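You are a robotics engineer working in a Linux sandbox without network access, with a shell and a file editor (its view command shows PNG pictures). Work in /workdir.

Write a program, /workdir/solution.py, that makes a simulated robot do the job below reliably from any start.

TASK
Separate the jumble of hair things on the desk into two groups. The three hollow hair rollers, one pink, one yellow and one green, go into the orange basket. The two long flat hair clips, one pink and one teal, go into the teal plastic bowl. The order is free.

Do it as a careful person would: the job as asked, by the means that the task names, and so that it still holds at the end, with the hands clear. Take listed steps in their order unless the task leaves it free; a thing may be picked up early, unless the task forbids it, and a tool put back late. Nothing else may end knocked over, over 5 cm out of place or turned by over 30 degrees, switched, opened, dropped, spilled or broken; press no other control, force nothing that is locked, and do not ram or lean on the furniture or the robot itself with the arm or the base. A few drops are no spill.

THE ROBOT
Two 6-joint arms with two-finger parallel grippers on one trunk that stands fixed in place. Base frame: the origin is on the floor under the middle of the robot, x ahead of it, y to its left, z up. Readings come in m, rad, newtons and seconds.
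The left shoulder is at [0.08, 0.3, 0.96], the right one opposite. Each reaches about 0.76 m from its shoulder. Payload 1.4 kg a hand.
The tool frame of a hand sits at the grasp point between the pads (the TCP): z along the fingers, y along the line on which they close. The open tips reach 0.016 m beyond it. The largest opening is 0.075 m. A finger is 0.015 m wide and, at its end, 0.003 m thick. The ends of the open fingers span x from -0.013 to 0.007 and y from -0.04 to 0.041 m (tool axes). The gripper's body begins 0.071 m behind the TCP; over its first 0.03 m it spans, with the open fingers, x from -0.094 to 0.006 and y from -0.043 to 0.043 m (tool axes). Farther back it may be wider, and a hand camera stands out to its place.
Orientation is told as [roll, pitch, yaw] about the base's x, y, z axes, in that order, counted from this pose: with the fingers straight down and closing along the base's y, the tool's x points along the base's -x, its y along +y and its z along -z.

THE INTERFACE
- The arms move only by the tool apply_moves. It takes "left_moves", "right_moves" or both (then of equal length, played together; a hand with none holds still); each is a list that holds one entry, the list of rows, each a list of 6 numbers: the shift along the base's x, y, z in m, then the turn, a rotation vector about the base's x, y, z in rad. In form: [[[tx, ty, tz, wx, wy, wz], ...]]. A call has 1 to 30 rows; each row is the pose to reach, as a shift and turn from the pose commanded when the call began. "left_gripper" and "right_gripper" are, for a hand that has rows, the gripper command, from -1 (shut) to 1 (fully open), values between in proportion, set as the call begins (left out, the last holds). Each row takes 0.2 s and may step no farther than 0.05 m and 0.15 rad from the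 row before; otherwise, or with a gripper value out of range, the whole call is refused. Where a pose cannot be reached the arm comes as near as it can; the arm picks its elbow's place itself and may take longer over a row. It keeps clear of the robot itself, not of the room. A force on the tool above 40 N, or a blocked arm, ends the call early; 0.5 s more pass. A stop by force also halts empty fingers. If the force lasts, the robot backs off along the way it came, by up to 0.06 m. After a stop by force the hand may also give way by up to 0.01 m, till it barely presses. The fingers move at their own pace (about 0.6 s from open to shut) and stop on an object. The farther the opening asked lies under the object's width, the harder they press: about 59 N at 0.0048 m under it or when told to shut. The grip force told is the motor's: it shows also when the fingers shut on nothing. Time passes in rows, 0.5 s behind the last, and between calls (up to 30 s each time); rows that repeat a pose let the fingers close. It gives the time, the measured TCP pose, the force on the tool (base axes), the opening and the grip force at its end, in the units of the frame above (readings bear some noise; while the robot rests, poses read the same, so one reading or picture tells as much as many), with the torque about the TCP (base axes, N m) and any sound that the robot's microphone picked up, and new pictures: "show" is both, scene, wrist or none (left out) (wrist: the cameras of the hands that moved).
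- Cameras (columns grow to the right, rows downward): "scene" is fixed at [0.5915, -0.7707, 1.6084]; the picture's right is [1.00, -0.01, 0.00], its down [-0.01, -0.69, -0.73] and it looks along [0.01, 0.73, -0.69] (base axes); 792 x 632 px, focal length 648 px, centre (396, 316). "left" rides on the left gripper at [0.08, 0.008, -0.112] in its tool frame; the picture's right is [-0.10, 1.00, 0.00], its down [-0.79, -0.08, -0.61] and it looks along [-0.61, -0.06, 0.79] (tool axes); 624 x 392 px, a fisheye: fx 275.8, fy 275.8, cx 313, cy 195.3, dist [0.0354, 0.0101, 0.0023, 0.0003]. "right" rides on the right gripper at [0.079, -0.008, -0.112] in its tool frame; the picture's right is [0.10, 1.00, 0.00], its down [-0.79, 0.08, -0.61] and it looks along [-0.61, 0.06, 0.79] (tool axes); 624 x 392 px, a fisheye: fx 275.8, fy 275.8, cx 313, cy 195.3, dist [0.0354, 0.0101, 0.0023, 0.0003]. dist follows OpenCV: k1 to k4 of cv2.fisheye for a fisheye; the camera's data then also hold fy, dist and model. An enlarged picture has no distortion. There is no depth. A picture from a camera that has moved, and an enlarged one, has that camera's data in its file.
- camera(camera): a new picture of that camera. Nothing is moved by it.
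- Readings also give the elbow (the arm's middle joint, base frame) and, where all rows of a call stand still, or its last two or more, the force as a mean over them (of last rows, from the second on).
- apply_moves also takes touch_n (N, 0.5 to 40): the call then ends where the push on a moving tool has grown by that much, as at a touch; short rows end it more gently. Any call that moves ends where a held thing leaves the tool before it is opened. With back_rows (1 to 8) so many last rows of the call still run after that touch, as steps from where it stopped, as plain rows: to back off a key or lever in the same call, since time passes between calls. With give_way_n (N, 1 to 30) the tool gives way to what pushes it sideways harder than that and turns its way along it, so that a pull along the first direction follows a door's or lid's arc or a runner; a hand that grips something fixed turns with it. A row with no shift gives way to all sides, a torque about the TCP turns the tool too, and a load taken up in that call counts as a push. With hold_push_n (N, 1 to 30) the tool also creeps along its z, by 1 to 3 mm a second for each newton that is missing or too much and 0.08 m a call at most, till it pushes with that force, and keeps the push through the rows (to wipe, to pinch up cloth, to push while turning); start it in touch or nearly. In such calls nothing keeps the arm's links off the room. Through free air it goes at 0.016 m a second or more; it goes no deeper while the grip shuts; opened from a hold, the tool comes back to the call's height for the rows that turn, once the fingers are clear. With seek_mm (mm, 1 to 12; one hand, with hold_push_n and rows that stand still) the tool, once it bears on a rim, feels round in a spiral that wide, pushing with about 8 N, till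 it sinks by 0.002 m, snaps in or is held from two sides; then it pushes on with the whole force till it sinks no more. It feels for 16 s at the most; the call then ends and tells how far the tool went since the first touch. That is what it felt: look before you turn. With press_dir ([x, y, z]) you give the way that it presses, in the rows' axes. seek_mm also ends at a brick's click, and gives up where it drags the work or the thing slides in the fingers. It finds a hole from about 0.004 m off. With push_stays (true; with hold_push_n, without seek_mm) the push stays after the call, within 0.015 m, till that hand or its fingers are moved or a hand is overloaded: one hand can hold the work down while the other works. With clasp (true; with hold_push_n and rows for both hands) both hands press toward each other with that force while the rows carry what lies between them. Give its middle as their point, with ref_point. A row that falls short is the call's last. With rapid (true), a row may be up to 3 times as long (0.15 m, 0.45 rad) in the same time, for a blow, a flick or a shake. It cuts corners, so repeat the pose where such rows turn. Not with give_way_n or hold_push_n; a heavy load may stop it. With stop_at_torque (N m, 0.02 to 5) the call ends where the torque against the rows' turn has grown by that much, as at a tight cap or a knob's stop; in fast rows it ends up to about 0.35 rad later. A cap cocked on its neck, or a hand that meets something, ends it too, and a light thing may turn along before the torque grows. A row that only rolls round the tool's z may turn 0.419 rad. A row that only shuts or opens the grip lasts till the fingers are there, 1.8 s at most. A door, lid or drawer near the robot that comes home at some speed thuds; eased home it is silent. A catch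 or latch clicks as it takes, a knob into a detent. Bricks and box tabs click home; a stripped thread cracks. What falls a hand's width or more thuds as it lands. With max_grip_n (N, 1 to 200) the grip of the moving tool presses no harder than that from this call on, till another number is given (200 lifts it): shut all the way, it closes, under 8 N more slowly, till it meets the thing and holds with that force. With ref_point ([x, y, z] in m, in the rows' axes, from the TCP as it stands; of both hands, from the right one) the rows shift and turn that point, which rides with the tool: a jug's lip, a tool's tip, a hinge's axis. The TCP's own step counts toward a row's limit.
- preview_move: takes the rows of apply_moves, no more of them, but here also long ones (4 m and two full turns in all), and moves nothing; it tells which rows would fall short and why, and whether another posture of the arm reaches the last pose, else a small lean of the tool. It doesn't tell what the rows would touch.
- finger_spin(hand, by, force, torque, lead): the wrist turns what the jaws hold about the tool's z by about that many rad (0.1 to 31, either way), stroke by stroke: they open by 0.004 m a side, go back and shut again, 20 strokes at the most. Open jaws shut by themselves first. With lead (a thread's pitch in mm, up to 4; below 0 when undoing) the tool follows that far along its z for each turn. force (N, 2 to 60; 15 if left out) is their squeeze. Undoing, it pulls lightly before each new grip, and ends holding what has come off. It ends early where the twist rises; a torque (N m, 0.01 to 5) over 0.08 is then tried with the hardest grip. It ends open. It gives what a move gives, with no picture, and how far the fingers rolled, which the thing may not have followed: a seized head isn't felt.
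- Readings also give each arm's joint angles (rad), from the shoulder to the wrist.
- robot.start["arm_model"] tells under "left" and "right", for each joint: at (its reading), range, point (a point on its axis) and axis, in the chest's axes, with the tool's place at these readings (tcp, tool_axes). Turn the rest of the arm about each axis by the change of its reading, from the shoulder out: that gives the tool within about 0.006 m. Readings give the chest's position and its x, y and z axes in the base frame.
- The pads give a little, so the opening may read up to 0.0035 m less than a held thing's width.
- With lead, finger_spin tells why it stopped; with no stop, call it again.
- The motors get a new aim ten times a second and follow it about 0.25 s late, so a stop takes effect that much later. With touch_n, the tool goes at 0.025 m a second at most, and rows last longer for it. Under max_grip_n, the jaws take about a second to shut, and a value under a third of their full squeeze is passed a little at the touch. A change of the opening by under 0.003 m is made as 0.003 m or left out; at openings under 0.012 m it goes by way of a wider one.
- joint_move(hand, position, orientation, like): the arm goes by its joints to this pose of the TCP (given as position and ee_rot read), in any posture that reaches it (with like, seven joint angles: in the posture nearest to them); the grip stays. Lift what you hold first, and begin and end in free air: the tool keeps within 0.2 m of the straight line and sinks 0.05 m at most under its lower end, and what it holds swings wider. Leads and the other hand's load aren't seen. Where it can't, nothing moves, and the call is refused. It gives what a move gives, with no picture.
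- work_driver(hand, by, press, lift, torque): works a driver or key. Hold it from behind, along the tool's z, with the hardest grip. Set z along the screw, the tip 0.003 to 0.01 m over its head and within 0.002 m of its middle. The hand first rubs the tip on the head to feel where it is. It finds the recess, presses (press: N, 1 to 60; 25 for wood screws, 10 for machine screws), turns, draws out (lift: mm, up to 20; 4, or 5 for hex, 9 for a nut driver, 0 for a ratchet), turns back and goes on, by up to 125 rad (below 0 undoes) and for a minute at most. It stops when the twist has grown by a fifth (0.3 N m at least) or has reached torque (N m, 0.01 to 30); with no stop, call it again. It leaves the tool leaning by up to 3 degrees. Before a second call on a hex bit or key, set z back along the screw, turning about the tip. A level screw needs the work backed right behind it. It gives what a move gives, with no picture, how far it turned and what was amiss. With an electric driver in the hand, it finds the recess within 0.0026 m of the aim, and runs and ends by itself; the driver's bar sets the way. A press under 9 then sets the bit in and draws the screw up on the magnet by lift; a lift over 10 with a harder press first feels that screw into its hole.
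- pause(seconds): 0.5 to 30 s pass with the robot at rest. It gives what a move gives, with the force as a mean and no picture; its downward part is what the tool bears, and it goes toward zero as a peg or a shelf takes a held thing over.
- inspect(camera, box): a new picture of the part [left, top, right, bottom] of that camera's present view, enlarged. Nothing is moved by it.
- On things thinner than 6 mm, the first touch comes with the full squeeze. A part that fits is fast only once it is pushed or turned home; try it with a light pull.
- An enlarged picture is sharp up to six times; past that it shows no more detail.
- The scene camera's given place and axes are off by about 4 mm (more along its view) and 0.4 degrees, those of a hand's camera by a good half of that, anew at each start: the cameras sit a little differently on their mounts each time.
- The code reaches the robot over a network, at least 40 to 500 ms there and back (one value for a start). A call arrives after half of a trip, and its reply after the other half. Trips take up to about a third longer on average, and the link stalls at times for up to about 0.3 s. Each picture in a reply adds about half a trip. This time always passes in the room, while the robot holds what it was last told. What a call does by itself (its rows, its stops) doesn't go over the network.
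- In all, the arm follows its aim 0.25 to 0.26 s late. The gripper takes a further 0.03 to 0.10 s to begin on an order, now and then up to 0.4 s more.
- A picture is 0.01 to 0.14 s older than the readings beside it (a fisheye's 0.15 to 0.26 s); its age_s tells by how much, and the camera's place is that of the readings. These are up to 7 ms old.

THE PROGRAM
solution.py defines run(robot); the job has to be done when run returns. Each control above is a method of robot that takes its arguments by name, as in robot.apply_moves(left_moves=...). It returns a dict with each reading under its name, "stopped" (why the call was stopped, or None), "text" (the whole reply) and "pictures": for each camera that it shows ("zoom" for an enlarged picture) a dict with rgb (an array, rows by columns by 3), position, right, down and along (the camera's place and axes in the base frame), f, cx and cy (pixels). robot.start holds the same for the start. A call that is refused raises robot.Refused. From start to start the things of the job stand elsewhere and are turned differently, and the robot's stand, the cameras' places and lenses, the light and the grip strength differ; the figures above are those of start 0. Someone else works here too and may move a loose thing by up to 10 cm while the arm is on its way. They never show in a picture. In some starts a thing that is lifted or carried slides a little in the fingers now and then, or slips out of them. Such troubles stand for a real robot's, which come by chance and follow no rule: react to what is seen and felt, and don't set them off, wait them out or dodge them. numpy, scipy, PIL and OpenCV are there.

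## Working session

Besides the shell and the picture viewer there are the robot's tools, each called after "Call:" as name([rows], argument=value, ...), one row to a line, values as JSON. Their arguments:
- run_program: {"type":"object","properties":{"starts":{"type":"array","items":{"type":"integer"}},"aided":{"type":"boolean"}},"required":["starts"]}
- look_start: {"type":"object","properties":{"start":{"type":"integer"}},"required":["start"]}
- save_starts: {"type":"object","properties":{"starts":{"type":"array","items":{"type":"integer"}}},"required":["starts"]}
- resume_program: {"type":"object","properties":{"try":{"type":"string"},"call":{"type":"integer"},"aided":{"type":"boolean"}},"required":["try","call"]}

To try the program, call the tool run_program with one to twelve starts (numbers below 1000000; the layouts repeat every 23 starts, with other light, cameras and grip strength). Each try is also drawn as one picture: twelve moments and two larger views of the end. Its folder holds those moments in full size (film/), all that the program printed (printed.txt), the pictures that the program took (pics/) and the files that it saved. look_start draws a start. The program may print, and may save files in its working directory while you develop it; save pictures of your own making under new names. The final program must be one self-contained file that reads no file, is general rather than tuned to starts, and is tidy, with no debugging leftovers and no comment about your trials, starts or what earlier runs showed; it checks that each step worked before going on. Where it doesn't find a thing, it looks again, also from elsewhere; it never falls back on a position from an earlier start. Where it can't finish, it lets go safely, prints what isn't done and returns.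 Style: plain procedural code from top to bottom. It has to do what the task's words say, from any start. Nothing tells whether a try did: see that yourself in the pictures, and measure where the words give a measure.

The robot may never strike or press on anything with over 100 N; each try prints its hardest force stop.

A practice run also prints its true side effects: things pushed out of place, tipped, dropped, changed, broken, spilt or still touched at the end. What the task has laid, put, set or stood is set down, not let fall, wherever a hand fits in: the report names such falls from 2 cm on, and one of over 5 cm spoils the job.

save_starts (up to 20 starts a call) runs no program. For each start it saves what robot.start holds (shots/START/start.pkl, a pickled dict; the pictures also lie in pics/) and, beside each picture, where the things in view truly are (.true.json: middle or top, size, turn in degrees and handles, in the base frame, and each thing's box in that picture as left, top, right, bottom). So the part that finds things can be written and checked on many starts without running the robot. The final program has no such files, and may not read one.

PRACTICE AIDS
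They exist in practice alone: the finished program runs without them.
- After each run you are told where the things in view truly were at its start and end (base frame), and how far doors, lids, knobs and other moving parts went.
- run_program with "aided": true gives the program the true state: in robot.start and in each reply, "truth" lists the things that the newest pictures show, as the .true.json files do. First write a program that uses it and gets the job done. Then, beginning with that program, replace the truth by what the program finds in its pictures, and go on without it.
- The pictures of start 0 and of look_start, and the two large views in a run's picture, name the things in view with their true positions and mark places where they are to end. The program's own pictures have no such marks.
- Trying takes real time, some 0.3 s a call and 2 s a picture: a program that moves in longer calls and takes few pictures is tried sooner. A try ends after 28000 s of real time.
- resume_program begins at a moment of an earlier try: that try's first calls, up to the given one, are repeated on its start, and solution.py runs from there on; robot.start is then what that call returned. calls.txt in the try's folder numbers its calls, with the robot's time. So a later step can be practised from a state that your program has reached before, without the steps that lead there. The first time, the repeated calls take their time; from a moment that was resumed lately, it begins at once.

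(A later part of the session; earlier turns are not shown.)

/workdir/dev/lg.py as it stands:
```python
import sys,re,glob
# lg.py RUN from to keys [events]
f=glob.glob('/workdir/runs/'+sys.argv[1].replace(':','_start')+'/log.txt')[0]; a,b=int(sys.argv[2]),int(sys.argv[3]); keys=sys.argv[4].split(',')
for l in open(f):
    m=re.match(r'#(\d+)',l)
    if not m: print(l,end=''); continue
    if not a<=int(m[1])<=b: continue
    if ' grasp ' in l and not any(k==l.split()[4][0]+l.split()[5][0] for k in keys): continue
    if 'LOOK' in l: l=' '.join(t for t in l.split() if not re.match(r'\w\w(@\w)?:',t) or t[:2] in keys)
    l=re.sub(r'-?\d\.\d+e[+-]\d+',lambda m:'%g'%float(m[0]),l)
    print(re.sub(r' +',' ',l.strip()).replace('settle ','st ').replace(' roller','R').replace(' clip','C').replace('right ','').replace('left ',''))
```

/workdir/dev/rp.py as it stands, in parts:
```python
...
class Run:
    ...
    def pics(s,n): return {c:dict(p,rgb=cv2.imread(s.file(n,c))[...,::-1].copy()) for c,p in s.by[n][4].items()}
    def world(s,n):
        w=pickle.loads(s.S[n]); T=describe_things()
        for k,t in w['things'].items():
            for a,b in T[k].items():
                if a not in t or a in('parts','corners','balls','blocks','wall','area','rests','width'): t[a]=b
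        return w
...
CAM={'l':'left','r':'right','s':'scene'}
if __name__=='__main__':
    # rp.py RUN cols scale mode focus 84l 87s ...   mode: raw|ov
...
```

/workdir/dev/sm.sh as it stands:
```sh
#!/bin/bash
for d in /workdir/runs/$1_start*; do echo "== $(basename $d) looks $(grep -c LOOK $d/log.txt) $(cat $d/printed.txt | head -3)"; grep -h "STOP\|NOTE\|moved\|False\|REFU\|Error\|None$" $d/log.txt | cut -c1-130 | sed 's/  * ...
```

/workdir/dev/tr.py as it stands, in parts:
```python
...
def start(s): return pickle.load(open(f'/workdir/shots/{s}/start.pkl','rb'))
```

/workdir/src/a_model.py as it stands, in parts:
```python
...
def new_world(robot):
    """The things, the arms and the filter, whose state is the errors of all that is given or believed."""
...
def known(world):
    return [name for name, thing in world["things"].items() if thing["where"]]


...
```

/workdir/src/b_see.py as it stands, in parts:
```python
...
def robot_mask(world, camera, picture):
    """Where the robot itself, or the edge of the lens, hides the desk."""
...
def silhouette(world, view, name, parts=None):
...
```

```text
truly, parts that move: sectioning clip jaw turns from 0 (shut) to 24 (open) degrees: -0 at the start, -0 to -0 on the way, -0 at the end; sectioning clip jaw turns from 0 (shut) to 24 (open) degrees: -0 at the start, -0 to -0 on the way, -0 at the end; second station desk right drawer slides from 0 (shut) to 250 (open) mm: 0 at the start, 0 to 0 on the way, 0 at the end; second station desk left drawer slides from 0 (shut) to 250 (open) mm: 0 at the start, 0 to 0 on the way, 0 at the end; sectioning clip jaw turns from 0 (shut) to 24 (open) degrees: -0 at the start, -0 to -0 on the way, -0 at the end; sectioning clip jaw turns from 0 (shut) to 24 (open) degrees: -0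 at the start, -0 to -0 on the way, -0 at the end; sectioning clip jaw turns from 0 (shut) to 24 (open) degrees: -0 at the start, -0 to -0 on the way, -0 at the end; sectioning clip jaw turns from 0 (shut) to 24 (open) degrees: -0 at the start, -0 to -0 on the way, -0 at the end

start 108: the program ran to its end; ended at 492 s after 168 calls; force stops 0; side effects: none; picture: runs/013_start108/film.png
truly, at the start (base frame, m): hair roller middle [0.623, 0.226, 0.874], turned -97.0 degrees; roller basket middle [0.641, 0.031, 0.897], turned -94.0 degrees; hair roller middle [0.682, 0.275, 0.874], turned -87.0 degrees; hair roller middle [0.687, 0.2, 0.874], turned 128.0 degrees; sectioning clip middle [0.549, -0.183, 0.847], turned -92.0 degrees; tint bowl middle [0.571, -0.321, 0.872], turned -94.0 degrees; sectioning clip middle [0.566, -0.146, 0.847], turned -92.0 degrees; sectioning clip jaw middle [0.549, -0.189, 0.854], turned to -0.0 degrees (shut 0.0, open 24.0); sectioning clip jaw middle [0.565, -0.153, 0.854], turned to -0.0 degrees (shut 0.0, open 24.0); second station desk right drawer middle [0.597, -0.303, 0.735], slid to 0.0 (shut 0.0, open 0.25); hair ties box middle [0.611, -0.468, 0.863], turned -94.0 degrees; hair oil bottle middle [0.546, -0.543, 0.908], turned -94.0 degrees; second station desk left drawer middle [0.627, 0.12, 0.735], slid to 0.0 (shut 0.0, open 0.25); samples box middle [0.769, -0.286, 0.914], turned -94.0 degrees; hair gel bottle middle [0.707, -0.525, 0.898], turned -94.0 degrees; samples box middle [0.774, -0.22, 0.914], turned -94.0 degrees
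truly, at the end (base frame, m): hair roller middle [0.64, 0.09, 0.878], turned -98.0 degrees; roller basket middle [0.641, 0.031, 0.897], turned -94.0 degrees; hair roller middle [0.587, 0.05, 0.878], turned -113.0 degrees; hair roller middle [0.59, -0.013, 0.878], turned -165.0 degrees; sectioning clip middle [0.576, -0.304, 0.863], turned -110.0 degrees; tint bowl middle [0.571, -0.321, 0.872], turned -94.0 degrees; sectioning clip middle [0.574, -0.075, 0.852], turned -19.0 degrees; sectioning clip jaw middle [0.582, -0.075, 0.847], turned to -0.0 degrees (shut 0.0, open 24.0); sectioning clip jaw middle [0.575, -0.311, 0.868], turned to -0.0 degrees (shut 0.0, open 24.0); samples box middle [0.779, -0.155, 0.914], turned -94.0 degrees; samples box middle [0.783, -0.089, 0.914], turned -94.0 degrees; samples box middle [0.774, -0.22, 0.914], turned -94.0 degrees; sample box middle [0.776, -0.189, 0.893], turned -94.0 degrees; second station desk left drawer middle [0.627, 0.12, 0.735], slid to 0.0 (shut 0.0, open 0.25); samples box middle [0.769, -0.286, 0.914], turned -94.0 degrees; hair pins box middle [0.787, 0.322, 0.928], turned -86.0 degrees
truly, parts that move: sectioning clip jaw turns from 0 (shut) to 24 (open) degrees: -0 at the start, -0 to -0 on the way, -0 at the end; sectioning clip jaw turns from 0 (shut) to 24 (open) degrees: -0 at the start, -0 to -0 on the way, -0 at the end; second station desk right drawer slides from 0 (shut) to 250 (open) mm: 0 at the start, 0 to 0 on the way, 0 at the end; second station desk left drawer slides from 0 (shut) to 250 (open) mm: 0 at the start, 0 to 0 on the way, 0 at the end; sectioning clip jaw turns from 0 (shut) to 24 (open) degrees: -0 at the start, -0 to -0 on the way, -0 at the end; sectioning clip jaw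 turns from 0 (shut) to 24 (open) degrees: -0 at the start, -0 to -0 on the way, -0 at the end; sectioning clip jaw turns from 0 (shut) to 24 (open) degrees: 7.7 at the start, 7.7 to 7.7 on the way, 7.7 at the end; sectioning clip jaw turns from 0 (shut) to 24 (open) degrees: 12.9 at the start, 12.9 to 12.9 on the way, 12.9 at the end
Not done, as far as can be seen: the teal clip is not in the bowl.

start 109: the program ran to its end; ended at 327 s after 130 calls; force stops 0; side effects: none; picture: runs/013_start109/film.png
truly, at the start (base frame, m): hair roller middle [0.616, 0.281, 0.874], turned -154.0 degrees; roller basket middle [0.604, -0.004, 0.897], turned -95.0 degrees; hair roller middle [0.509, 0.284, 0.874], turned -122.0 degrees; hair roller middle [0.523, 0.356, 0.874], turned 35.0 degrees; sectioning clip middle [0.507, -0.216, 0.847], turned -93.0 degrees; tint bowl middle [0.527, -0.355, 0.872], turned -95.0 degrees; sectioning clip middle [0.525, -0.18, 0.847], turned -93.0 degrees; sectioning clip jaw middle [0.507, -0.223, 0.854], turned to -0.0 degrees (shut 0.0, open 24.0); sectioning clip jaw middle [0.524, -0.187, 0.854], turned to -0.0 degrees (shut 0.0, open 24.0); second station desk right drawer middle [0.553, -0.338, 0.735], slid to 0.0 (shut 0.0, open 0.25); hair ties box middle [0.564, -0.502, 0.863], turned -95.0 degrees; hair oil bottle middle [0.497, -0.577, 0.908], turned -95.0 degrees; second station desk left drawer middle [0.591, 0.084, 0.735], slid to 0.0 (shut 0.0, open 0.25); samples box middle [0.726, -0.324, 0.914], turned -95.0 degrees; samples box middle [0.731, -0.258, 0.914], turned -95.0 degrees; sample box middle [0.734, -0.227, 0.893], turned -95.0 degrees
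truly, at the end (base frame, m): hair roller middle [0.606, 0.062, 0.878], turned 152.0 degrees; roller basket middle [0.604, -0.004, 0.897], turned -95.0 degrees; hair roller middle [0.548, 0.021, 0.878], turned -148.0 degrees; hair roller middle [0.555, -0.05, 0.878], turned 18.0 degrees; sectioning clip middle [0.53, -0.34, 0.863], turned 159.0 degrees; tint bowl middle [0.527, -0.355, 0.872], turned -95.0 degrees; sectioning clip middle [0.528, -0.352, 0.868], turned -17.0 degrees; sectioning clip jaw middle [0.524, -0.335, 0.867], turned to -0.0 degrees (shut 0.0, open 24.0); sectioning clip jaw middle [0.533, -0.351, 0.875], turned to -0.0 degrees (shut 0.0, open 24.0); samples box middle [0.731, -0.258, 0.914], turned -95.0 degrees; samples box middle [0.726, -0.324, 0.914], turned -95.0 degrees; hair pins box middle [0.755, 0.284, 0.928], turned -87.0 degrees; samples box middle [0.737, -0.193, 0.914], turned -95.0 degrees; hair ties box middle [0.564, -0.502, 0.863], turned -95.0 degrees; sample box middle [0.734, -0.227, 0.893], turned -95.0 degrees; samples box middle [0.743, -0.127, 0.914], turned -95.0 degrees
truly, parts that move: sectioning clip jaw turns from 0 (shut) to 24 (open) degrees: -0 at the start, -0 to -0 on the way, -0 at the end; sectioning clip jaw turns from 0 (shut) to 24 (open) degrees: -0 at the start, -0 to -0 on the way, -0 at the end; second station desk right drawer slides from 0 (shut) to 250 (open) mm: 0 at the start, 0 to 0 on the way, 0 at the end; second station desk left drawer slides from 0 (shut) to 250 (open) mm: 0 at the start, 0 to 0 on the way, 0 at the end; sectioning clip jaw turns from 0 (shut) to 24 (open) degrees: 1 at the start, 1 to 1 on the way, 1 at the end; sectioning clip jaw turns from 0 (shut) to 24 (open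) degrees: -0 at the start, -0 to -0 on the way, -0 at the end; sectioning clip jaw turns from 0 (shut) to 24 (open) degrees: -0 at the start, -0 to -0 on the way, -0 at the end; sectioning clip jaw turns from 0 (shut) to 24 (open) degrees: -0 at the start, -0 to -0 on the way, -0 at the end

start 110: the program ran to its end; ended at 319 s after 122 calls; force stops 0; side effects: none; picture: runs/013_start110/film.png
truly, at the start (base frame, m): hair roller middle [0.605, 0.105, 0.874], turned -135.0 degrees; roller basket middle [0.603, -0.086, 0.897], turned -94.0 degrees; hair roller middle [0.521, 0.207, 0.874], turned 145.0 degrees; hair roller middle [0.663, 0.221, 0.874], turned 69.0 degrees; sectioning clip middle [0.509, -0.3, 0.847], turned -92.0 degrees; tint bowl middle [0.531, -0.438, 0.872], turned -94.0 degrees; sectioning clip middle [0.526, -0.263, 0.847], turned -92.0 degrees; sectioning clip jaw middle [0.509, -0.307, 0.854], turned to -0.0 degrees (shut 0.0, open 24.0); sectioning clip jaw middle [0.525, -0.27, 0.854], turned to -0.0 degrees (shut 0.0, open 24.0); second station desk right drawer middle [0.556, -0.421, 0.735], slid to 0.0 (shut 0.0, open 0.25); hair ties box middle [0.569, -0.585, 0.863], turned -94.0 degrees; balayage board middle [0.582, 0.579, 1.057], turned -32.0 degrees; sample box middle [0.736, -0.307, 0.893], turned -94.0 degrees; samples box middle [0.734, -0.339, 0.914], turned -94.0 degrees; samples box middle [0.739, -0.273, 0.914], turned -94.0 degrees; samples box middle [0.729, -0.405, 0.914], turned -94.0 degrees
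truly, at the end (base frame, m): hair roller middle [0.62, -0.025, 0.878], turned -129.0 degrees; roller basket middle [0.603, -0.086, 0.897], turned -94.0 degrees; hair roller middle [0.559, -0.062, 0.878], turned 125.0 degrees; hair roller middle [0.546, -0.129, 0.878], turned 61.0 degrees; sectioning clip middle [0.536, -0.425, 0.862], turned -160.0 degrees; tint bowl middle [0.531, -0.437, 0.872], turned -94.0 degrees; sectioning clip middle [0.533, -0.413, 0.864], turned 20.0 degrees; sectioning clip jaw middle [0.537, -0.412, 0.872], turned to -0.0 degrees (shut 0.0, open 24.0); sectioning clip jaw middle [0.529, -0.428, 0.867], turned to -0.0 degrees (shut 0.0, open 24.0); balayage board middle [0.582, 0.579, 1.057], turned -32.0 degrees; samples box middle [0.739, -0.273, 0.914], turned -94.0 degrees; samples box middle [0.734, -0.339, 0.914], turned -94.0 degrees; hair pins box middle [0.75, 0.203, 0.928], turned -86.0 degrees; samples box middle [0.744, -0.207, 0.914], turned -94.0 degrees; samples box middle [0.729, -0.405, 0.914], turned -94.0 degrees; sample box middle [0.736, -0.307, 0.893], turned -94.0 degrees
truly, parts that move: sectioning clip jaw turns from 0 (shut) to 24 (open) degrees: -0 at the start, -0 to -0 on the way, -0 at the end; sectioning clip jaw turns from 0 (shut) to 24 (open) degrees: -0 at the start, -0 to -0 on the way, -0 at the end; second station desk right drawer slides from 0 (shut) to 250 (open) mm: 0 at the start, 0 to 0 on the way, 0 at the end; second station desk left drawer slides from 0 (shut) to 250 (open) mm: 0 at the start, 0 to 0 on the way, 0 at the end; sectioning clip jaw turns from 0 (shut) to 24 (open) degrees: -0 at the start, -0 to -0 on the way, -0 at the end; sectioning clip jaw turns from 0 (shut) to 24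 (open) degrees: -0 at the start, -0 to -0 on the way, -0 at the end; sectioning clip jaw turns from 0 (shut) to 24 (open) degrees: -0 at the start, -0 to -0 on the way, -0 at the end; sectioning clip jaw turns from 0 (shut) to 24 (open) degrees: -0 at the start, -0 to -0 on the way, -0 at the end

start 111: the program ran to its end; ended at 313 s after 134 calls; force stops 0; side effects: none; picture: runs/013_start111/film.png
truly, at the start (base frame, m): hair roller middle [0.606, 0.299, 0.874], turned -116.0 degrees; roller basket middle [0.581, 0.094, 0.897], turned -86.0 degrees; hair roller middle [0.521, 0.266, 0.874], turned -100.0 degrees; hair roller middle [0.543, 0.481, 0.874], turned 49.0 degrees; sectioning clip middle [0.52, -0.131, 0.847], turned -84.0 degrees; tint bowl middle [0.561, -0.265, 0.872], turned -86.0 degrees; sectioning clip middle [0.531, -0.093, 0.847], turned -84.0 degrees; sectioning clip jaw middle [0.52, -0.138, 0.854], turned to -0.0 degrees (shut 0.0, open 24.0); sectioning clip jaw middle [0.531, -0.099, 0.854], turned to -0.0 degrees (shut 0.0, open 24.0); second station desk right drawer middle [0.584, -0.244, 0.735], slid to 0.0 (shut 0.0, open 0.25); hair ties box middle [0.622, -0.405, 0.863], turned -86.0 degrees; second station desk left drawer middle [0.554, 0.179, 0.735], slid to 0.0 (shut 0.0, open 0.25); hair oil bottle middle [0.567, -0.489, 0.908], turned -86.0 degrees; hair pins box middle [0.684, 0.402, 0.928], turned -78.0 degrees; hair gel bottle middle [0.725, -0.447, 0.898], turned -86.0 degrees; samples box middle [0.752, -0.203, 0.914], turned -86.0 degrees
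truly, at the end (base frame, m): hair roller middle [0.525, 0.116, 0.878], turned -126.0 degrees; roller basket middle [0.581, 0.094, 0.897], turned -86.0 degrees; hair roller middle [0.543, 0.051, 0.878], turned -6.0 degrees; hair roller middle [0.565, 0.159, 0.878], turned -34.0 degrees; sectioning clip middle [0.562, -0.248, 0.863], turned -138.0 degrees; tint bowl middle [0.561, -0.265, 0.872], turned -86.0 degrees; sectioning clip middle [0.556, -0.234, 0.87], turned 34.0 degrees; sectioning clip jaw middle [0.559, -0.233, 0.878], turned to -0.0 degrees (shut 0.0, open 24.0); sectioning clip jaw middle [0.556, -0.253, 0.867], turned to -0.0 degrees (shut 0.0, open 24.0); hair oil bottle middle [0.567, -0.489, 0.908], turned -86.0 degrees; hair pins box middle [0.684, 0.402, 0.928], turned -78.0 degrees; hair ties box middle [0.622, -0.405, 0.863], turned -86.0 degrees; samples box middle [0.752, -0.203, 0.914], turned -86.0 degrees; samples box middle [0.748, -0.137, 0.914], turned -86.0 degrees; second station desk left drawer middle [0.554, 0.179, 0.735], slid to 0.0 (shut 0.0, open 0.25); second station desk right drawer middle [0.584, -0.244, 0.735], slid to 0.0 (shut 0.0, open 0.25)
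truly, parts that move: sectioning clip jaw turns from 0 (shut) to 24 (open) degrees: -0 at the start, -0 to -0 on the way, -0 at the end; sectioning clip jaw turns from 0 (shut) to 24 (open) degrees: -0 at the start, -0 to -0 on the way, -0 at the end; second station desk right drawer slides from 0 (shut) to 250 (open) mm: 0 at the start, 0 to 0 on the way, 0 at the end; second station desk left drawer slides from 0 (shut) to 250 (open) mm: 0 at the start, 0 to 0 on the way, 0 at the end; white cart top right drawer slides from 0 (shut) to 304 (open) mm: 0 at the start, 0 to 0 on the way, 0 at the end; sectioning clip jaw turns from 0 (shut) to 24 (open) degrees: -0 at the start, -0 to 0.4 on the way, 0.4 at the end; sectioning clip jaw turns from 0 (shut) to 24 (open) degrees: -0 at the start, -0 to -0 on the way, -0 at the end; sectioning clip jaw turns from 0 (shut) to 24 (open) degrees: -0 at the start, -0 to -0 on the way, -0 at the end

start 112: the program ran to its end; ended at 317 s after 129 calls; force stops 0; side effects: none; picture: runs/013_start112/film.png
truly, at the start (base frame, m): hair roller middle [0.503, 0.209, 0.874], turned 119.0 degrees; roller basket middle [0.615, -0.008, 0.897], turned -87.0 degrees; hair roller middle [0.515, 0.277, 0.874], turned 11.0 degrees; hair roller middle [0.579, 0.314, 0.874], turned -47.0 degrees; sectioning clip middle [0.548, -0.232, 0.847], turned -85.0 degrees; tint bowl middle [0.587, -0.366, 0.872], turned -87.0 degrees; sectioning clip middle [0.561, -0.194, 0.847], turned -85.0 degrees; sectioning clip jaw middle [0.549, -0.239, 0.854], turned to -0.0 degrees (shut 0.0, open 24.0); sectioning clip jaw middle [0.561, -0.2, 0.854], turned to -0.0 degrees (shut 0.0, open 24.0); second station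 desk right drawer middle [0.61, -0.346, 0.735], slid to 0.0 (shut 0.0, open 0.25); hair ties box middle [0.644, -0.508, 0.863], turned -87.0 degrees; second station desk left drawer middle [0.59, 0.077, 0.735], slid to 0.0 (shut 0.0, open 0.25); hair pins box middle [0.726, 0.297, 0.928], turned -79.0 degrees; hair oil bottle middle [0.588, -0.59, 0.908], turned -87.0 degrees; balayage board middle [0.513, 0.649, 1.057], turned -25.0 degrees; samples box middle [0.779, -0.309, 0.914], turned -87.0 degrees
truly, at the end (base frame, m): hair roller middle [0.573, 0.007, 0.878], turned 81.0 degrees; roller basket middle [0.615, -0.008, 0.897], turned -87.0 degrees; hair roller middle [0.569, -0.051, 0.878], turned 27.0 degrees; hair roller middle [0.614, 0.05, 0.878], turned -115.0 degrees; sectioning clip middle [0.587, -0.351, 0.863], turned 168.0 degrees; tint bowl middle [0.586, -0.365, 0.872], turned -87.0 degrees; sectioning clip middle [0.595, -0.338, 0.87], turned -21.0 degrees; sectioning clip jaw middle [0.579, -0.349, 0.868], turned to -0.0 degrees (shut 0.0, open 24.0); sectioning clip jaw middle [0.598, -0.342, 0.877], turned to -0.0 degrees (shut 0.0, open 24.0); hair pins box middle [0.726, 0.297, 0.928], turned -79.0 degrees; balayage board middle [0.513, 0.649, 1.057], turned -25.0 degrees; samples box middle [0.776, -0.243, 0.914], turned -87.0 degrees; samples box middle [0.779, -0.309, 0.914], turned -87.0 degrees; samples box middle [0.773, -0.177, 0.914], turned -87.0 degrees; hair ties box middle [0.644, -0.508, 0.863], turned -87.0 degrees; sample box middle [0.775, -0.211, 0.893], turned -87.0 degrees
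truly, parts that move: sectioning clip jaw turns from 0 (shut) to 24 (open) degrees: -0 at the start, -0 to -0 on the way, -0 at the end; sectioning clip jaw turns from 0 (shut) to 24 (open) degrees: -0 at the start, -0 to -0 on the way, -0 at the end; second station desk right drawer slides from 0 (shut) to 250 (open) mm: 0 at the start, 0 to 0 on the way, 0 at the end; second station desk left drawer slides from 0 (shut) to 250 (open) mm: 0 at the start, 0 to 0 on the way, 0 at the end; sectioning clip jaw turns from 0 (shut) to 24 (open) degrees: -0 at the start, -0 to -0 on the way, -0 at the end; sectioning clip jaw turns from 0 (shut) to 24 (open) degrees: -0 at the start, -0 to -0 on the way, -0 at the end; sectioning clip jaw turns from 0 (shut) to 24 (open) degrees: -0 at the start, -0 to -0 on the way, -0 at the end; sectioning clip jaw turns from 0 (shut) to 24 (open) degrees: -0 at the start, -0 to -0 on the way, -0 at the end
```

```bash
cd /workdir && dev/sm.sh 013 | grep -v " mv [a-z]* \(clip\|roller\) \[ *-\?[0-9]\. *-\?[0-9]\. " | cut -c1-200; python3 dev/lg.py 013:102 108 140 pc,tc | grep -v path | cut -c1-150 | head -40
```

```text
== 013_start101 looks 47 
#49 [pin box] #50 [pin box] #63 [pin box] 
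== 013_start102 looks 49 Not done, as far as can be seen: the teal clip is not in the bowl.
#92 231s settle right False tol1.5 miss [ 2. -0.2 3.5] 0.6deg F [-0.9, 0.2, 4.9]
#95 236s mv teal clip [ 15. -10. 22.]
#96 239s mv teal clip [ 11. -37. 102.]
#98 243s mv teal clip [ 26. -128. -55.]
#99 [tealC] 
== 013_start103 looks 45 
#88 266s mv teal clip [27. 11. 0.]
#90 [tealC] 
== 013_start104 looks 46 
#41 [pin box] #95 [tealC] #98 [tealC] 
== 013_start105 looks 40 

== 013_start106 looks 51 
#9 48s mv basket [ 0. 31. 0.]
#33 102s mv pink roller [ 24. 31. -17.]
#10 [basket] #38 [pinkR] #67 [greenR] #70 [pin box] #95 [greenR] 
== 013_start107 looks 44 
#91 252s mv teal clip [10. -1. 0.]
#93 [tealC] 
== 013_start108 looks 59 Not done, as far as can be seen: the teal clip is not in the bowl.
#100 298s PICK right pink clip False
#122 372s mv teal clip [ 0. 72. -19.]
#9 [bowl] #29 [pin box] #90 [tealC] #102 [bowl] #105 [tealC] #109 [pinkC, tealC] #111 [pinkC] #168 [pin box] 
== 013_start109 looks 44 

== 013_start110 looks 44 
#120 315s mv teal clip [ 3. -12. -9.]
#20 [pin box] 
== 013_start111 looks 45 
#52 [pin box] 
== 013_start112 looks 46 
#24 81s mv pink roller [ 6. -10. -8.]
#126 312s mv teal clip [ -1. -10. -14.]

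#109 263s LOOK srl 0.6 pc@G:-1,9,-1/-1/t13(18)[0.6/0.8] tc:NONE
#112 269s LOOK srl 2.7 pc@G:-1,9,-1/-1/t13(18)[1.2/1.8] tc:NONE
#115 277s LOOK srl 2.4 pc@G:-1,9,-1/-1/t13(18)[1.1/1.9] tc:NONE
#118 284s LOOK srl 0.9 pc@G:-1,9,-1/-1/t13(18)[0.6/0.8] tc:NONE
#121 290s LOOK srl 2.0 pc@G:-1,9,-1/-1/t13(18)[1.2/1.8] tc:NONE
#124 298s LOOK srl 2.2 pc@G:-1,9,-1/-1/t13(18)[1.0/1.9] tc:NONE
#127 304s LOOK srl 0.8 pc@G:-1,9,-1/-1/t13(18)[0.6/0.8] tc:NONE
#130 311s LOOK srl 2.3 pc@G:-1,9,-1/-1/t13(18)[1.1/1.7] tc:NONE
#133 319s LOOK srl 2.1 pc@G:-1,9,-1/-1/t13(18)[1.0/1.9] tc:NONE
#136 325s LOOK srl 0.6 pc@G:-1,9,-1/-1/t13(18)[0.6/0.8] tc:NONE
#139 331s LOOK srl 1.6 pc@G:-1,9,-1/-1/t13(18)[1.1/1.7] tc:NONE
#139 331s END real 896s cpu 133s
```

```bash
cd /workdir && python3 dev/lg.py 013:108 88 170 pc,tc | grep -v path | cut -c1-150 | uniq -f2 | head -90
```

```text
#88 271s gap 33.0 -> 33.0 0.1
#90 275s LOOK sr 1.5 pc:5,13,1/1[0.7/1.3] tc:NONE CHANGED ['tealC']
#90 275s grasp pinkC 3.03 gap33 [ 0.567 -0.657 0.083 0.25 0.008 0. ]
#92 281s LOOK sr 1.0 pc:3,14,1/0[0.2/1.3] tc:NONE
#92 281s grasp pinkC 3.28 gap33 [ 0.567 -0.66 0.09 0.25 0.008 0. ]
#93 284s st True tol4.0 at [ 0.531 -0.181 0.889] miss [-1.9 0.6 -1.9] 0.4deg F [-1.0, 0.0, 1.7]
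#94 286s LOOK sr 1.0 pc:3,14,1/0[0.1/1.3] tc:NONE
#94 286s grasp pinkC 3.12 gap33 [ 0.566 -0.658 0.095 0.25 0.008 0. ]
#96 290s st True tol1.5 at [ 0.542 -0.18 0.868] miss [-0.6 -0.8 -1. ] 0.1deg F [-4.6, -0.3, -0.3]
#97 293s gap 0.0 -> 0.2 0.0
#98 294s gap 33.0 -> 33.2 0.0
#100 298s LOOK sr 1.0 pc:1,14,1/-2[0.1/1.3] tc:NONE
#100 298s PICK pinkC False
#102 304s LOOK srl 3.2 pc:2,12,1/-0[1.5/2.8] tc:NONE CHANGED ['bowl']
#105 313s LOOK srl 2.8 pc:3,12,1/-0[0.7/0.9] tc:5,3,0/3[-0.2/0.3] CHANGED ['tealC']
#106 318s LOOK srl 2.8 pc:3,12,1/-0[0.7/0.9] tc:5,3,0/3[0.7/0.9]
#106 318s grasp pinkC 1.29 gap33 [ 0.074 -0.096 0.01 0.437 0.036 0. ]
#106 318s grasp tealC 3.92 gap27 [ 0.52 -0.394 0.473 1. 0.024 0. ]
#107 327s grasp pinkC 1.29 gap33 [ 0.068 -0.096 0.008 0.445 0.036 0. ]
#109 333s LOOK sr 1.3 pc:9,16,0/181[0.7/1.2] tc:NONE CHANGED ['pinkC', 'tealC']
#109 333s grasp pinkC 0.33 gap33 [-0.51 0.119 0.046 0.45 0.015 0. ]
#111 343s LOOK sr 1.7 pc:4,4,0/1[0.3/1.1] tc:NONE CHANGED ['pinkC']
#112 346s LOOK sr 1.1 pc:3,3,0/1[0.7/1.2] tc:NONE
#112 346s grasp pinkC 0.59 gap33 [ 0.208 -0.134 -0.088 0.25 0.019 0. ]
#114 356s LOOK sr 1.1 pc:4,4,0/1[0.6/1.0] tc:NONE
#114 356s grasp pinkC 0.52 gap33 [ 0.209 -0.135 -0.083 0.25 0.019 0. ]
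#115 360s st True tol4.0 at [ 0.556 -0.198 0.886] miss [-0.9 1.2 3.6] 0.2deg F [2.1, 0.9, 1.6]
#116 361s LOOK sr 1.2 pc:4,4,-1/0[0.0/0.9] tc:NONE
#116 361s grasp pinkC 0.50 gap33 [ 0.209 -0.136 -0.076 0.25 0.019 0. ]
#118 365s truth moved tealC [ 2. -4. 26.]
#121 369s st True tol1.5 at [ 0.558 -0.199 0.862] miss [2.8 0. 0.3] 0.4deg F [8.5, 2.5, 6.0]
#122 372s truth moved tealC [ 0. 72. -19.]
#122 372s gap 0.0 -> 12.3 16.6
#124 375s LOOK sr 0.7 pc@H:2,7,7/2/t4(4) tc:NONE
#124 375s PICK pinkC True
#124 375s release pinkC 1.04 [ 1.187 -0.134 0.129 0.836 0.003 0.001 0.004]
#126 380s LOOK sr 0.7 pc@H:3,6,5/1/t18(17) tc:NONE
#126 380s release pinkC 1.04 [ 1.193 -0.132 0.137 0.836 0.003 0.001 0.004]
#128 385s LOOK sr 1.1 pc@H:3,8,2/2/t16(16) tc:NONE
#128 385s release pinkC 1.03 [ 1.196 -0.133 0.138 0.836 0.003 0.001 0.004]
#129 388s st True tol4.0 at [ 0.568 -0.32 0.895] miss [1.5 1.4 2.3] 0.1deg F [-8.9, 0.8, -0.3]
#130 389s LOOK sr 0.8 pc@H:3,8,3/1/t15(15) tc:NONE
#130 389s release pinkC 1.03 [ 1.198 -0.134 0.138 0.836 0.003 0.001 0.004]
#131 392s st True tol3.0 at [ 0.569 -0.32 0.875] miss [0.6 0.2 0.1] 0.4deg F [0.6, -0.3, 1.6]
#132 393s gap 25.0 -> 25.3 0.0
#133 396s PLACE pinkC goal
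#135 400s LOOK srl 1.8 pc@G:3,7,3/0/t15(17)[0.5/0.7] tc:NONE
#138 408s LOOK srl 1.8 pc@G:3,7,3/0/t15(17)[0.1/0.1] tc:NONE
#141 417s LOOK srl 1.7 pc@G:3,7,3/0/t15(17)[0.8/1.3] tc:NONE
#144 426s LOOK srl 2.0 pc@G:3,7,3/0/t15(17)[0.6/0.7] tc:NONE
#147 433s LOOK srl 1.9 pc@G:3,7,3/0/t15(17)[-0.0/0.0] tc:NONE
#150 442s LOOK srl 1.7 pc@G:3,7,3/0/t15(17)[0.8/1.3] tc:NONE
#153 450s LOOK srl 1.8 pc@G:3,7,3/0/t15(17)[0.6/0.8] tc:NONE
#156 458s LOOK srl 1.8 pc@G:3,7,3/0/t15(17)[0.0/0.0] tc:NONE
#159 467s LOOK srl 1.5 pc@G:3,7,3/0/t15(17)[0.8/1.3] tc:NONE
#162 475s LOOK srl 1.5 pc@G:3,7,3/0/t15(17)[0.6/0.7] tc:NONE
#165 482s LOOK srl 1.7 pc@G:3,7,3/0/t15(17)[0.0/0.0] tc:NONE
#168 491s LOOK srl 1.7 pc@G:3,7,3/0/t15(17)[0.8/1.4] tc:NONE CHANGED ['pin box']
#168 491s END real 1112s cpu 164s
```

```bash
cd /workdir && python3 dev/lg.py 013:108 0 88 BO,pc,tc | grep "LOOK\|C " | cut -c1-150 | sed -n '1,9p;$p' ; grep "^#8[0-9] .*grasp" runs/013_start108/log.txt; python3 dev/rp.py 013:108 3 0.75 pre teal_clip 2r 90r 90s 109r 109s 116r
```

```text
#0 0s LOOK s 2.2 BO:NONE pc:5,10,0/1 tc:NONE CHANGED ['basket', 'pin box', 'pinkR', 'greenR', 'yellowR', 'pinkC']
#2 8s LOOK srl 5.7 BO:NONE pc:4,13,0/1[1.4/3.0] tc:NONE
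#5 19s LOOK srl 4.7 BO:NONE pc:4,12,0/1[0.6/0.9] tc:9,-3,0/1 CHANGED ['tealC']
#6 26s LOOK srl 4.1 BO:NONE pc:4,12,0/1[0.5/0.8] tc:9,-3,0/1[0.7/1.0]
#9 37s LOOK srl 6.1 BO:7,5,0/190 pc:6,8,0/0[1.9/2.9] tc:7,1,0/2[0.6/2.0] CHANGED ['bowl']
#10 45s LOOK srl 6.7 BO:7,5,0/193[0.6/1.7] pc:6,6,0/0[1.9/3.0] tc:7,1,0/2[0.6/2.0]
#10 45s grasp pinkC 2.36 gap27 [ 0.931 -0.476 -0.278 0.25 0.023 0. ]
#10 45s grasp tealC 2.95 gap33 [-0.213 0.22 0.146 0.3 -0.024 0. ]
#14 72s LOOK sl 2.0 BO:7,5,0/193[0.2/0.2] pc:6,6,0/1[1.6/2.0] tc:7,1,0/2[1.2/1.5]
#87 265s grasp pinkC 2.91 gap33 [ 0.57 -0.66 0.086 0.25 0.008 0. ]
#86 256s grasp right pink clip 2.94 gap33 [ 0.079 -0.654  0.134  0.25   0.007  0.   ]
#86 256s grasp right teal clip 3.45 gap27 [ 1.295 -0.151  0.731  1.    -0.023  0.   ]
#87 265s grasp right pink clip 2.91 gap33 [ 0.57  -0.66   0.086  0.25   0.008  0.   ]
```

View /workdir/dev/m1.png

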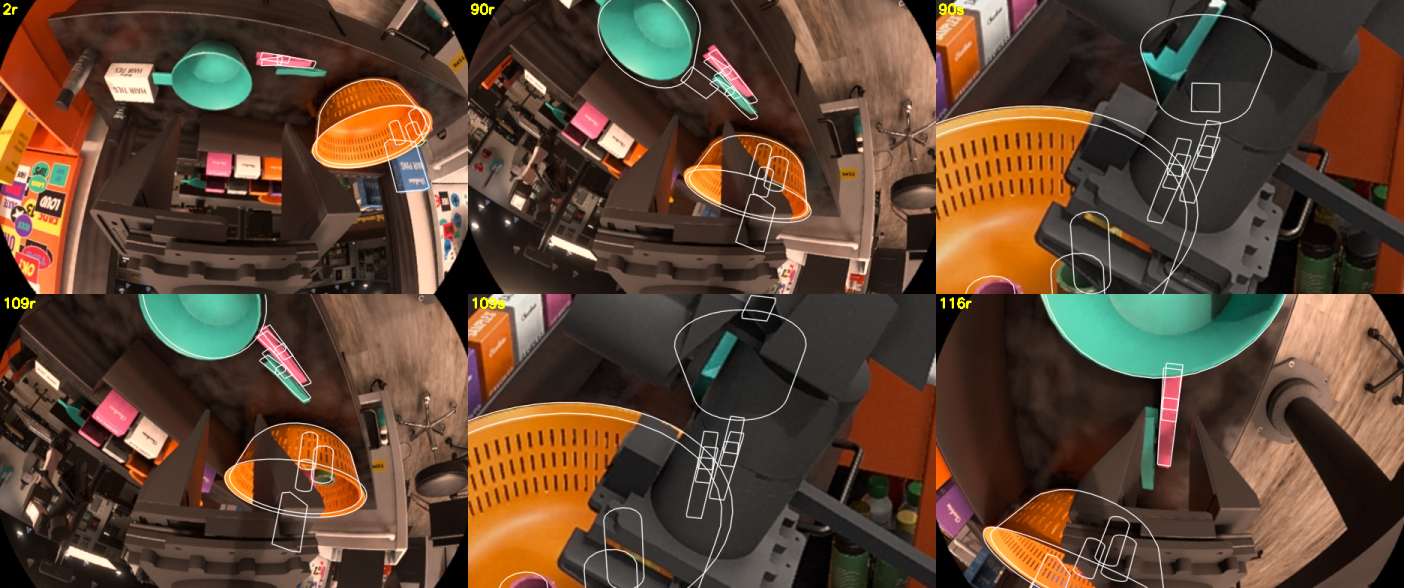

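Call:
save_starts(starts=[108,200,201,202,203,204,205,206,207,208,209,210,211,212,213,214,215,216,217,218])

```text
shots/108: start.pkl, pics/000_scene.true.json, pics/000_right.true.json, pics/000_left.true.json
shots/200: start.pkl, pics/000_scene.true.json, pics/000_right.true.json, pics/000_left.true.json
shots/201: start.pkl, pics/000_scene.true.json, pics/000_right.true.json, pics/000_left.true.json
shots/202: start.pkl, pics/000_scene.true.json, pics/000_right.true.json, pics/000_left.true.json
shots/203: start.pkl, pics/000_scene.true.json, pics/000_right.true.json, pics/000_left.true.json
shots/204: start.pkl, pics/000_scene.true.json, pics/000_right.true.json, pics/000_left.true.json
shots/205: start.pkl, pics/000_scene.true.json, pics/000_right.true.json, pics/000_left.true.json
shots/206: start.pkl, pics/000_scene.true.json, pics/000_right.true.json, pics/000_left.true.json
shots/207: start.pkl, pics/000_scene.true.json, pics/000_right.true.json, pics/000_left.true.json
shots/208: start.pkl, pics/000_scene.true.json, pics/000_right.true.json, pics/000_left.true.json
shots/209: start.pkl, pics/000_scene.true.json, pics/000_right.true.json, pics/000_left.true.json
shots/210: start.pkl, pics/000_scene.true.json, pics/000_right.true.json, pics/000_left.true.json
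shots/211: start.pkl, pics/000_scene.true.json, pics/000_right.true.json, pics/000_left.true.json
shots/212: start.pkl, pics/000_scene.true.json, pics/000_right.true.json, pics/000_left.true.json
shots/213: start.pkl, pics/000_scene.true.json, pics/000_right.true.json, pics/000_left.true.json
shots/214: start.pkl, pics/000_scene.true.json, pics/000_right.true.json, pics/000_left.true.json
shots/215: start.pkl, pics/000_scene.true.json, pics/000_right.true.json, pics/000_left.true.json
shots/216: start.pkl, pics/000_scene.true.json, pics/000_right.true.json, pics/000_left.true.json
shots/217: start.pkl, pics/000_scene.true.json, pics/000_right.true.json, pics/000_left.true.json
shots/218: start.pkl, pics/000_scene.true.json, pics/000_right.true.json, pics/000_left.true.json
```

```bash
cd /workdir/dev && cat > hues.py <<'E'
from rp import *
import multiprocessing as mp
def one(d):
    try: r=Run(d)
    except Exception: return []
    out=[]
    # first survey look, with poses believed a little later
    ns=[n for n in r.looks if len(r.by[n][4])==3]; n=ns[0]
    later=[m for m in r.looks if len(r.by[m][4])==2][0]
    w=r.world(n); w2=r.world(later); w['things']=w2['things']; w['state']=w2['state']
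    for c,p in r.pics(n).items():
        v=dict(camera=c,picture=p,blind=robot_mask(w,c,p)); sil={k:silhouette(w,v,k) for k in known(w)}
        ms={}
        for k in sil:
            m=sil[k]&~v['blind']
            for o in sil:
                if o!=k: m&=~sil[o]
            ms[k]=m
        out.append((d,c,p['rgb'],v['blind'],ms))
    return out
if __name__=='__main__':
    ds=[os.path.basename(d).replace('_start',':') for d in sorted(glob.glob('/workdir/runs/0*_start*'))]
    ds=list({d.split(':')[1]:d for d in ds}.values())
    with mp.Pool(2) as p: A=sum(p.map(one,ds),[])
    pickle.dump(A,open('/tmp/hues.pkl','wb')); print(len(A))
E
python3 hues.py
cat > hues2.py <<'E'
import pickle,numpy as np,cv2
A=pickle.load(open('/tmp/hues.pkl','rb'))
def none(s,b): return np.ones(3)
def grey(s,b):
    g=np.ones(3); s=s[::3,::3].reshape(-1,3); s=s[(s.min(1)>0.08)&(s.max(1)<0.95)]
    for lim in (0.45,0.25,0.15,0.1):
        t=s*g; k=np.ptp(t,axis=1)<lim*t.max(1); m=np.median(s[k]/s[k].mean(1,keepdims=True),0); g=1/m
    return g
def robot(s,b):
    s=s[b]; s=s[(s.min(1)>0.06)&(s.max(1)<0.95)]
    return 1/np.median(s/s.mean(1,keepdims=True),0)
for f in (none,grey,robot):
    H={};G=[]
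    for d,c,rgb,b,ms in A:
        s=cv2.GaussianBlur(rgb.astype(np.float32)/255,(0,0),0.7); g=f(s,b); G.append((g[0]/g[2],g[1],d,c))
        h,sa,v=cv2.split(cv2.cvtColor((s*g).astype(np.float32),cv2.COLOR_RGB2HSV))
        for k,m in ms.items():
            m=m&(sa*v>0.1)&(sa>0.25)
            if m.sum()>40 and m.sum()>0.5*ms[k].sum():
                hh=h[m]; hh=np.where(hh<100,hh+360,hh) if 'pink' in k else hh
                H.setdefault(k,[]).append((np.median(hh),np.median(sa[m]),d+c[0]))
    print(f.__name__,'r/b',np.round(np.percentile([x[0] for x in G],[0,2,16,50,84,98,100]),2),'g',np.round(np.percentile([x[1] for x in G],[0,50,100]),2),sorted(G)[0][2:],sorted(G)[-1][2:])
    for k,v in H.items():
        h=np.array([x[0] for x in v]); print('  %-14s n%3d hue'%(k,len(v)),np.round(np.percentile(h,[0,2,50,98,100])),'sd %.1f'%h.std(),'sat',np.round(np.percentile([x[1] for x in v],[0,50,100]),2),min(v)[2],max(v)[2])
E
python3 hues2.py
```

```text
159
none r/b [1. 1. 1. 1. 1. 1. 1.] g [1. 1. 1.] ('008:2', 'left') ('013:112', 'scene')
  basket         n159 hue [26. 28. 31. 34. 40.] sd 1.6 sat [0.72 0.91 0.97] 013:108r 009:13s
  bowl           n142 hue [162. 172. 180. 186. 187.] sd 3.6 sat [0.53 0.64 0.71] 013:108r 013:111r
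  pin box        n159 hue [211. 212. 214. 217. 218.] sd 1.2 sat [0.36 0.58 0.71] 010:24s 010:20s
  pink roller    n119 hue [314. 325. 336. 345. 351.] sd 5.4 sat [0.44 0.5  0.57] 009:9l 010:24r
  yellow roller  n140 hue [36. 39. 44. 49. 53.] sd 2.5 sat [0.55 0.73 0.82] 009:8r 009:7l
  pink clip      n150 hue [310. 315. 332. 342. 351.] sd 7.1 sat [0.28 0.44 0.53] 010:38s 013:108r
  teal clip      n153 hue [ 35. 168. 179. 186. 187.] sd 12.3 sat [0.43 0.55 0.63] 012:97l 011:71r
  green roller   n 79 hue [ 57.  83. 124. 145. 152.] sd 14.3 sat [0.3  0.33 0.42] 010:22r 009:9l
grey r/b [0.57 0.79 0.89 0.96 1.04 1.12 1.28] g [0.99 1.02 1.07] ('013:108', 'right') ('009:9', 'left')
  basket         n159 hue [29. 31. 33. 36. 45.] sd 1.5 sat [0.68 0.91 0.97] 011:50s 009:13s
  bowl           n143 hue [175. 177. 179. 181. 184.] sd 1.2 sat [0.53 0.66 0.69] 013:105s 013:108r
  pin box        n159 hue [209. 211. 212. 214. 214.] sd 0.7 sat [0.52 0.61 0.65] 011:71s 010:18s
  pink roller    n119 hue [331. 331. 335. 338. 340.] sd 1.6 sat [0.36 0.48 0.53] 010:21s 010:22s
  yellow roller  n140 hue [39. 44. 47. 50. 52.] sd 1.4 sat [0.55 0.73 0.78] 009:8r 009:7s
  pink clip      n148 hue [306. 315. 330. 335. 336.] sd 5.5 sat [0.28 0.42 0.49] 013:108r 009:10l
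  teal clip      n153 hue [ 47. 174. 178. 181. 183.] sd 10.8 sat [0.42 0.57 0.62] 012:97l 013:108r
  green roller   n 92 hue [ 70. 100. 126. 129. 131.] sd 7.4 sat [0.31 0.34 0.39] 010:22r 010:38s
robot r/b [0.58 0.79 0.88 0.96 1.04 1.13 1.29] g [0.99 1.02 1.06] ('013:108', 'right') ('009:9', 'left')
  basket         n159 hue [30. 31. 33. 36. 44.] sd 1.5 sat [0.68 0.91 0.97] 011:50s 009:13s
  bowl           n143 hue [176. 177. 179. 181. 183.] sd 1.2 sat [0.53 0.66 0.69] 013:105s 013:108r
  pin box        n159 hue [208. 211. 212. 213. 214.] sd 0.7 sat [0.52 0.6  0.65] 011:71s 013:108r
  pink roller    n119 hue [331. 332. 335. 338. 340.] sd 1.6 sat [0.35 0.48 0.52] 011:46r 010:22s
  yellow roller  n140 hue [39. 45. 47. 49. 50.] sd 1.3 sat [0.54 0.73 0.78] 009:8r 008:6s
  pink clip      n149 hue [308. 314. 330. 335. 336.] sd 5.2 sat [0.28 0.42 0.49] 013:108r 009:10l
  teal clip      n153 hue [ 48. 173. 178. 180. 183.] sd 10.7 sat [0.42 0.57 0.62] 012:97l 013:108r
  green roller   n 94 hue [ 72.  98. 126. 129. 130.] sd 7.6 sat [0.31 0.34 0.39] 010:22r 010:38r
```

```bash
cd /workdir/dev && cat > t_wb.py <<'E'
from rp import *
def robot(s,b):
    s=s[b]; s=s[(s.min(1)>0.06)&(s.max(1)<0.95)]
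    return np.median(s/s.mean(1,keepdims=True),0),np.median(s),len(s)
for d in ('013:108','012:79','009:9'):
    r=Run(d); o={}
    for n in r.looks:
        if n not in r.S: continue
        w=r.world(n)
        for c,p in r.pics(n).items():
            g,v,k=robot(cv2.GaussianBlur(p['rgb'].astype(np.float32)/255,(0,0),0.7),robot_mask(w,c,p)); o.setdefault(c,[]).append((g[0]/g[2],g[1],v,k))
    for c,v in o.items():
        v=np.array(v); print(d,c,'r/b',v[0,0].round(2),np.percentile(v[:,0],[0,10,50,90,100]).round(2),'g',np.percentile(v[:,1],[0,50,100]).round(2),'v',np.percentile(v[:,2],[0,50,100]).round(2),v[:,3].min())
class R: pass
o={}
for f in sorted(glob.glob('/workdir/shots/*/start.pkl')):
    rb=R(); rb.start=pickle.load(open(f,'rb')); w=new_world(rb)
    for c,p in rb.start['pictures'].items():
        g,v,k=robot(cv2.GaussianBlur(np.asarray(p['rgb'],np.float32)/255,(0,0),0.7),robot_mask(w,c,p)); o.setdefault(c,[]).append((g[0]/g[2],g[1],v,k,int(f.split('/')[3])))
        if f.split('/')[3] in('108','9'): print(f,c,o[c][-1])
for c,v in o.items():
    v=np.array(v); print(c,'r/b',np.percentile(v[:,0],[0,10,50,90,100]).round(2),v[v[:,0].argsort()[[0,1,-2,-1]],4],'g',np.percentile(v[:,1],[0,50,100]).round(2),'v',np.percentile(v[:,2],[0,10,50,90,100]).round(2),v[v[:,2].argsort()[[0,1,-2,-1]],4],v[:,3].min())
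E
python3 t_wb.py; cd ..; python3 dev/lg.py 013:102 80 99 pc,tc | grep -v path | cut -c1-150 | head -40;  python3 dev/rp.py 013:102 3 0.75 pre pink_clip 88r 90r 96r 2>&1 | tail -1; grep LOOK runs/013_start102/log.txt | cut -d' ' -f1 | tr '\n' ' '
```

```text
013:108 scene r/b 1.11 [1.11 1.11 1.11 1.12 1.14] g [0.99 0.99 0.99] v [0.23 0.25 0.32] 111663.0
013:108 right r/b 1.72 [1.64 1.66 1.68 1.74 1.78] g [0.93 0.95 0.95] v [0.16 0.2  0.27] 58375.0
013:108 left r/b 1.16 [1.13 1.14 1.16 1.19 1.22] g [0.98 0.98 0.99] v [0.13 0.16 0.25] 49857.0
012:79 scene r/b 1.0 [0.99 1.   1.   1.   1.01] g [0.98 0.98 0.98] v [0.27 0.27 0.3 ] 74596.0
012:79 right r/b 1.01 [0.99 0.99 1.   1.05 1.1 ] g [0.97 0.98 0.99] v [0.12 0.18 0.25] 72129.0
012:79 left r/b 0.9 [0.87 0.89 0.91 0.93 0.99] g [0.96 0.99 0.99] v [0.14 0.17 0.23] 62968.0
009:9 scene r/b 1.01 [1.   1.   1.01 1.02 1.02] g [0.97 0.97 0.97] v [0.33 0.36 0.39] 44272.0
009:9 right r/b 1.0 [0.99 0.99 1.04 1.07 1.08] g [0.96 0.97 0.97] v [0.17 0.21 0.29] 77220.0
009:9 left r/b 0.77 [0.77 0.78 0.8  0.84 0.87] g [0.97 0.98 0.98] v [0.15 0.19 0.23] 75844.0
/workdir/shots/108/start.pkl scene (np.float32(1.1191254), np.float32(0.99379474), np.float32(0.31514233), 150202, 108)
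/workdir/shots/108/start.pkl right (np.float32(1.6182723), np.float32(0.95131415), np.float32(0.24250396), 73246, 108)
/workdir/shots/108/start.pkl left (np.float32(1.1628815), np.float32(0.9819885), np.float32(0.21155995), 77412, 108)
/workdir/shots/9/start.pkl scene (np.float32(1.0139437), np.float32(0.97026783), np.float32(0.37514824), 49485, 9)
/workdir/shots/9/start.pkl right (np.float32(0.97949183), np.float32(0.9687459), np.float32(0.29325056), 85176, 9)
/workdir/shots/9/start.pkl left (np.float32(0.7877625), np.float32(0.9773175), np.float32(0.2562947), 85548, 9)
scene r/b [0.88 0.94 1.02 1.13 1.23] [ 38. 200.  39.   4.] g [0.95 0.98 1.01] v [0.27 0.31 0.34 0.38 0.43] [ 39. 209.  28.  13.] 49485.0
right r/b [0.88 0.94 1.04 1.13 1.62] [ 10.  30.  24. 108.] g [0.95 0.98 1.  ] v [0.21 0.22 0.26 0.3  0.37] [ 18. 206.  27.   5.] 73246.0
left r/b [0.79 0.92 1.   1.14 1.18] [ 9.  7. 18. 17.] g [0.97 0.98 1.  ] v [0.19 0.23 0.26 0.3  0.33] [201.  25.  28. 213.] 77412.0
#80 207s grasp pinkC 0.68 gap33 [ 0.192 -0.061 -0.024 0.528 0.03 0. ]
#81 212s gap 33.0 -> 32.9 0.0
#83 216s LOOK sr 2.3 pc:1,9,1/0[1.6/2.1] tc:2,8,1/-0[1.1/1.4]
#83 216s grasp pinkC 0.66 gap33 [ 0.191 -0.065 -0.022 0.528 0.03 0. ]
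#85 221s LOOK sr 1.5 pc:1,8,1/-0[1.2/1.6] tc:2,9,1/0[0.8/1.1]
#85 221s grasp pinkC 0.63 gap33 [ 0.19 -0.067 -0.02 0.528 0.03 0. ]
#86 224s st True tol4.0 at [ 0.515 -0.28 0.885] miss [2.8 0.2 0.9] 0.6deg F [5.0, 1.4, 1.7]
#87 225s LOOK sr 1.6 pc:1,8,1/-0[0.8/1.1] tc:3,9,1/0[0.8/1.0]
#87 225s grasp pinkC 0.61 gap33 [ 0.196 -0.067 -0.019 0.527 0.029 0. ]
#92 231s st False tol1.5 at [ 0.516 -0.28 0.861] miss [ 2. -0.2 3.5] 0.6deg F [-0.9, 0.2, 4.9]
#93 234s gap 0.0 -> 12.2 21.3
#95 236s truth moved tealC [ 15. -10. 22.]
#95 236s LOOK sr 0.2 pc@H:-2,8,3/-0/t1(1) tc:-12,19,-21/34/t1(46)[-0.0/0.2]
#95 236s PICK pinkC True
#95 236s release pinkC 0.95 [0.516 0.031 0.188 0.805 0.002 0.001 0.004]
#96 239s truth moved tealC [ 11. -37. 102.]
#97 240s LOOK sr 0.8 pc@H:-1,9,2/-0/t12(11) tc:-22,57,-123/56/t1(45)[-0.1/0.1]
#97 240s release pinkC 0.95 [0.516 0.031 0.189 0.805 0.002 0.001 0.004]
#98 243s truth moved tealC [ 26. -128. -55.]
#99 244s LOOK sr 0.9 pc@H:0,12,-1/-1/t13(13) tc:NONE CHANGED ['tealC']
#99 244s release pinkC 0.94 [0.517 0.03 0.19 0.805 0.002 0.001 0.004]
KeyError: 88
#0 #2 #3 #6 #8 #12 #14 #16 #18 #20 #28 #30 #32 #34 #36 #40 #42 #44 #46 #48 #50 #57 #59 #61 #63 #67 #69 #71 #73 #75 #83 #85 #87 #95 #97 #99 #101 #106 #109 #112 #115 #118 #121 #124 #127 #130 #133 #136 #139 
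```

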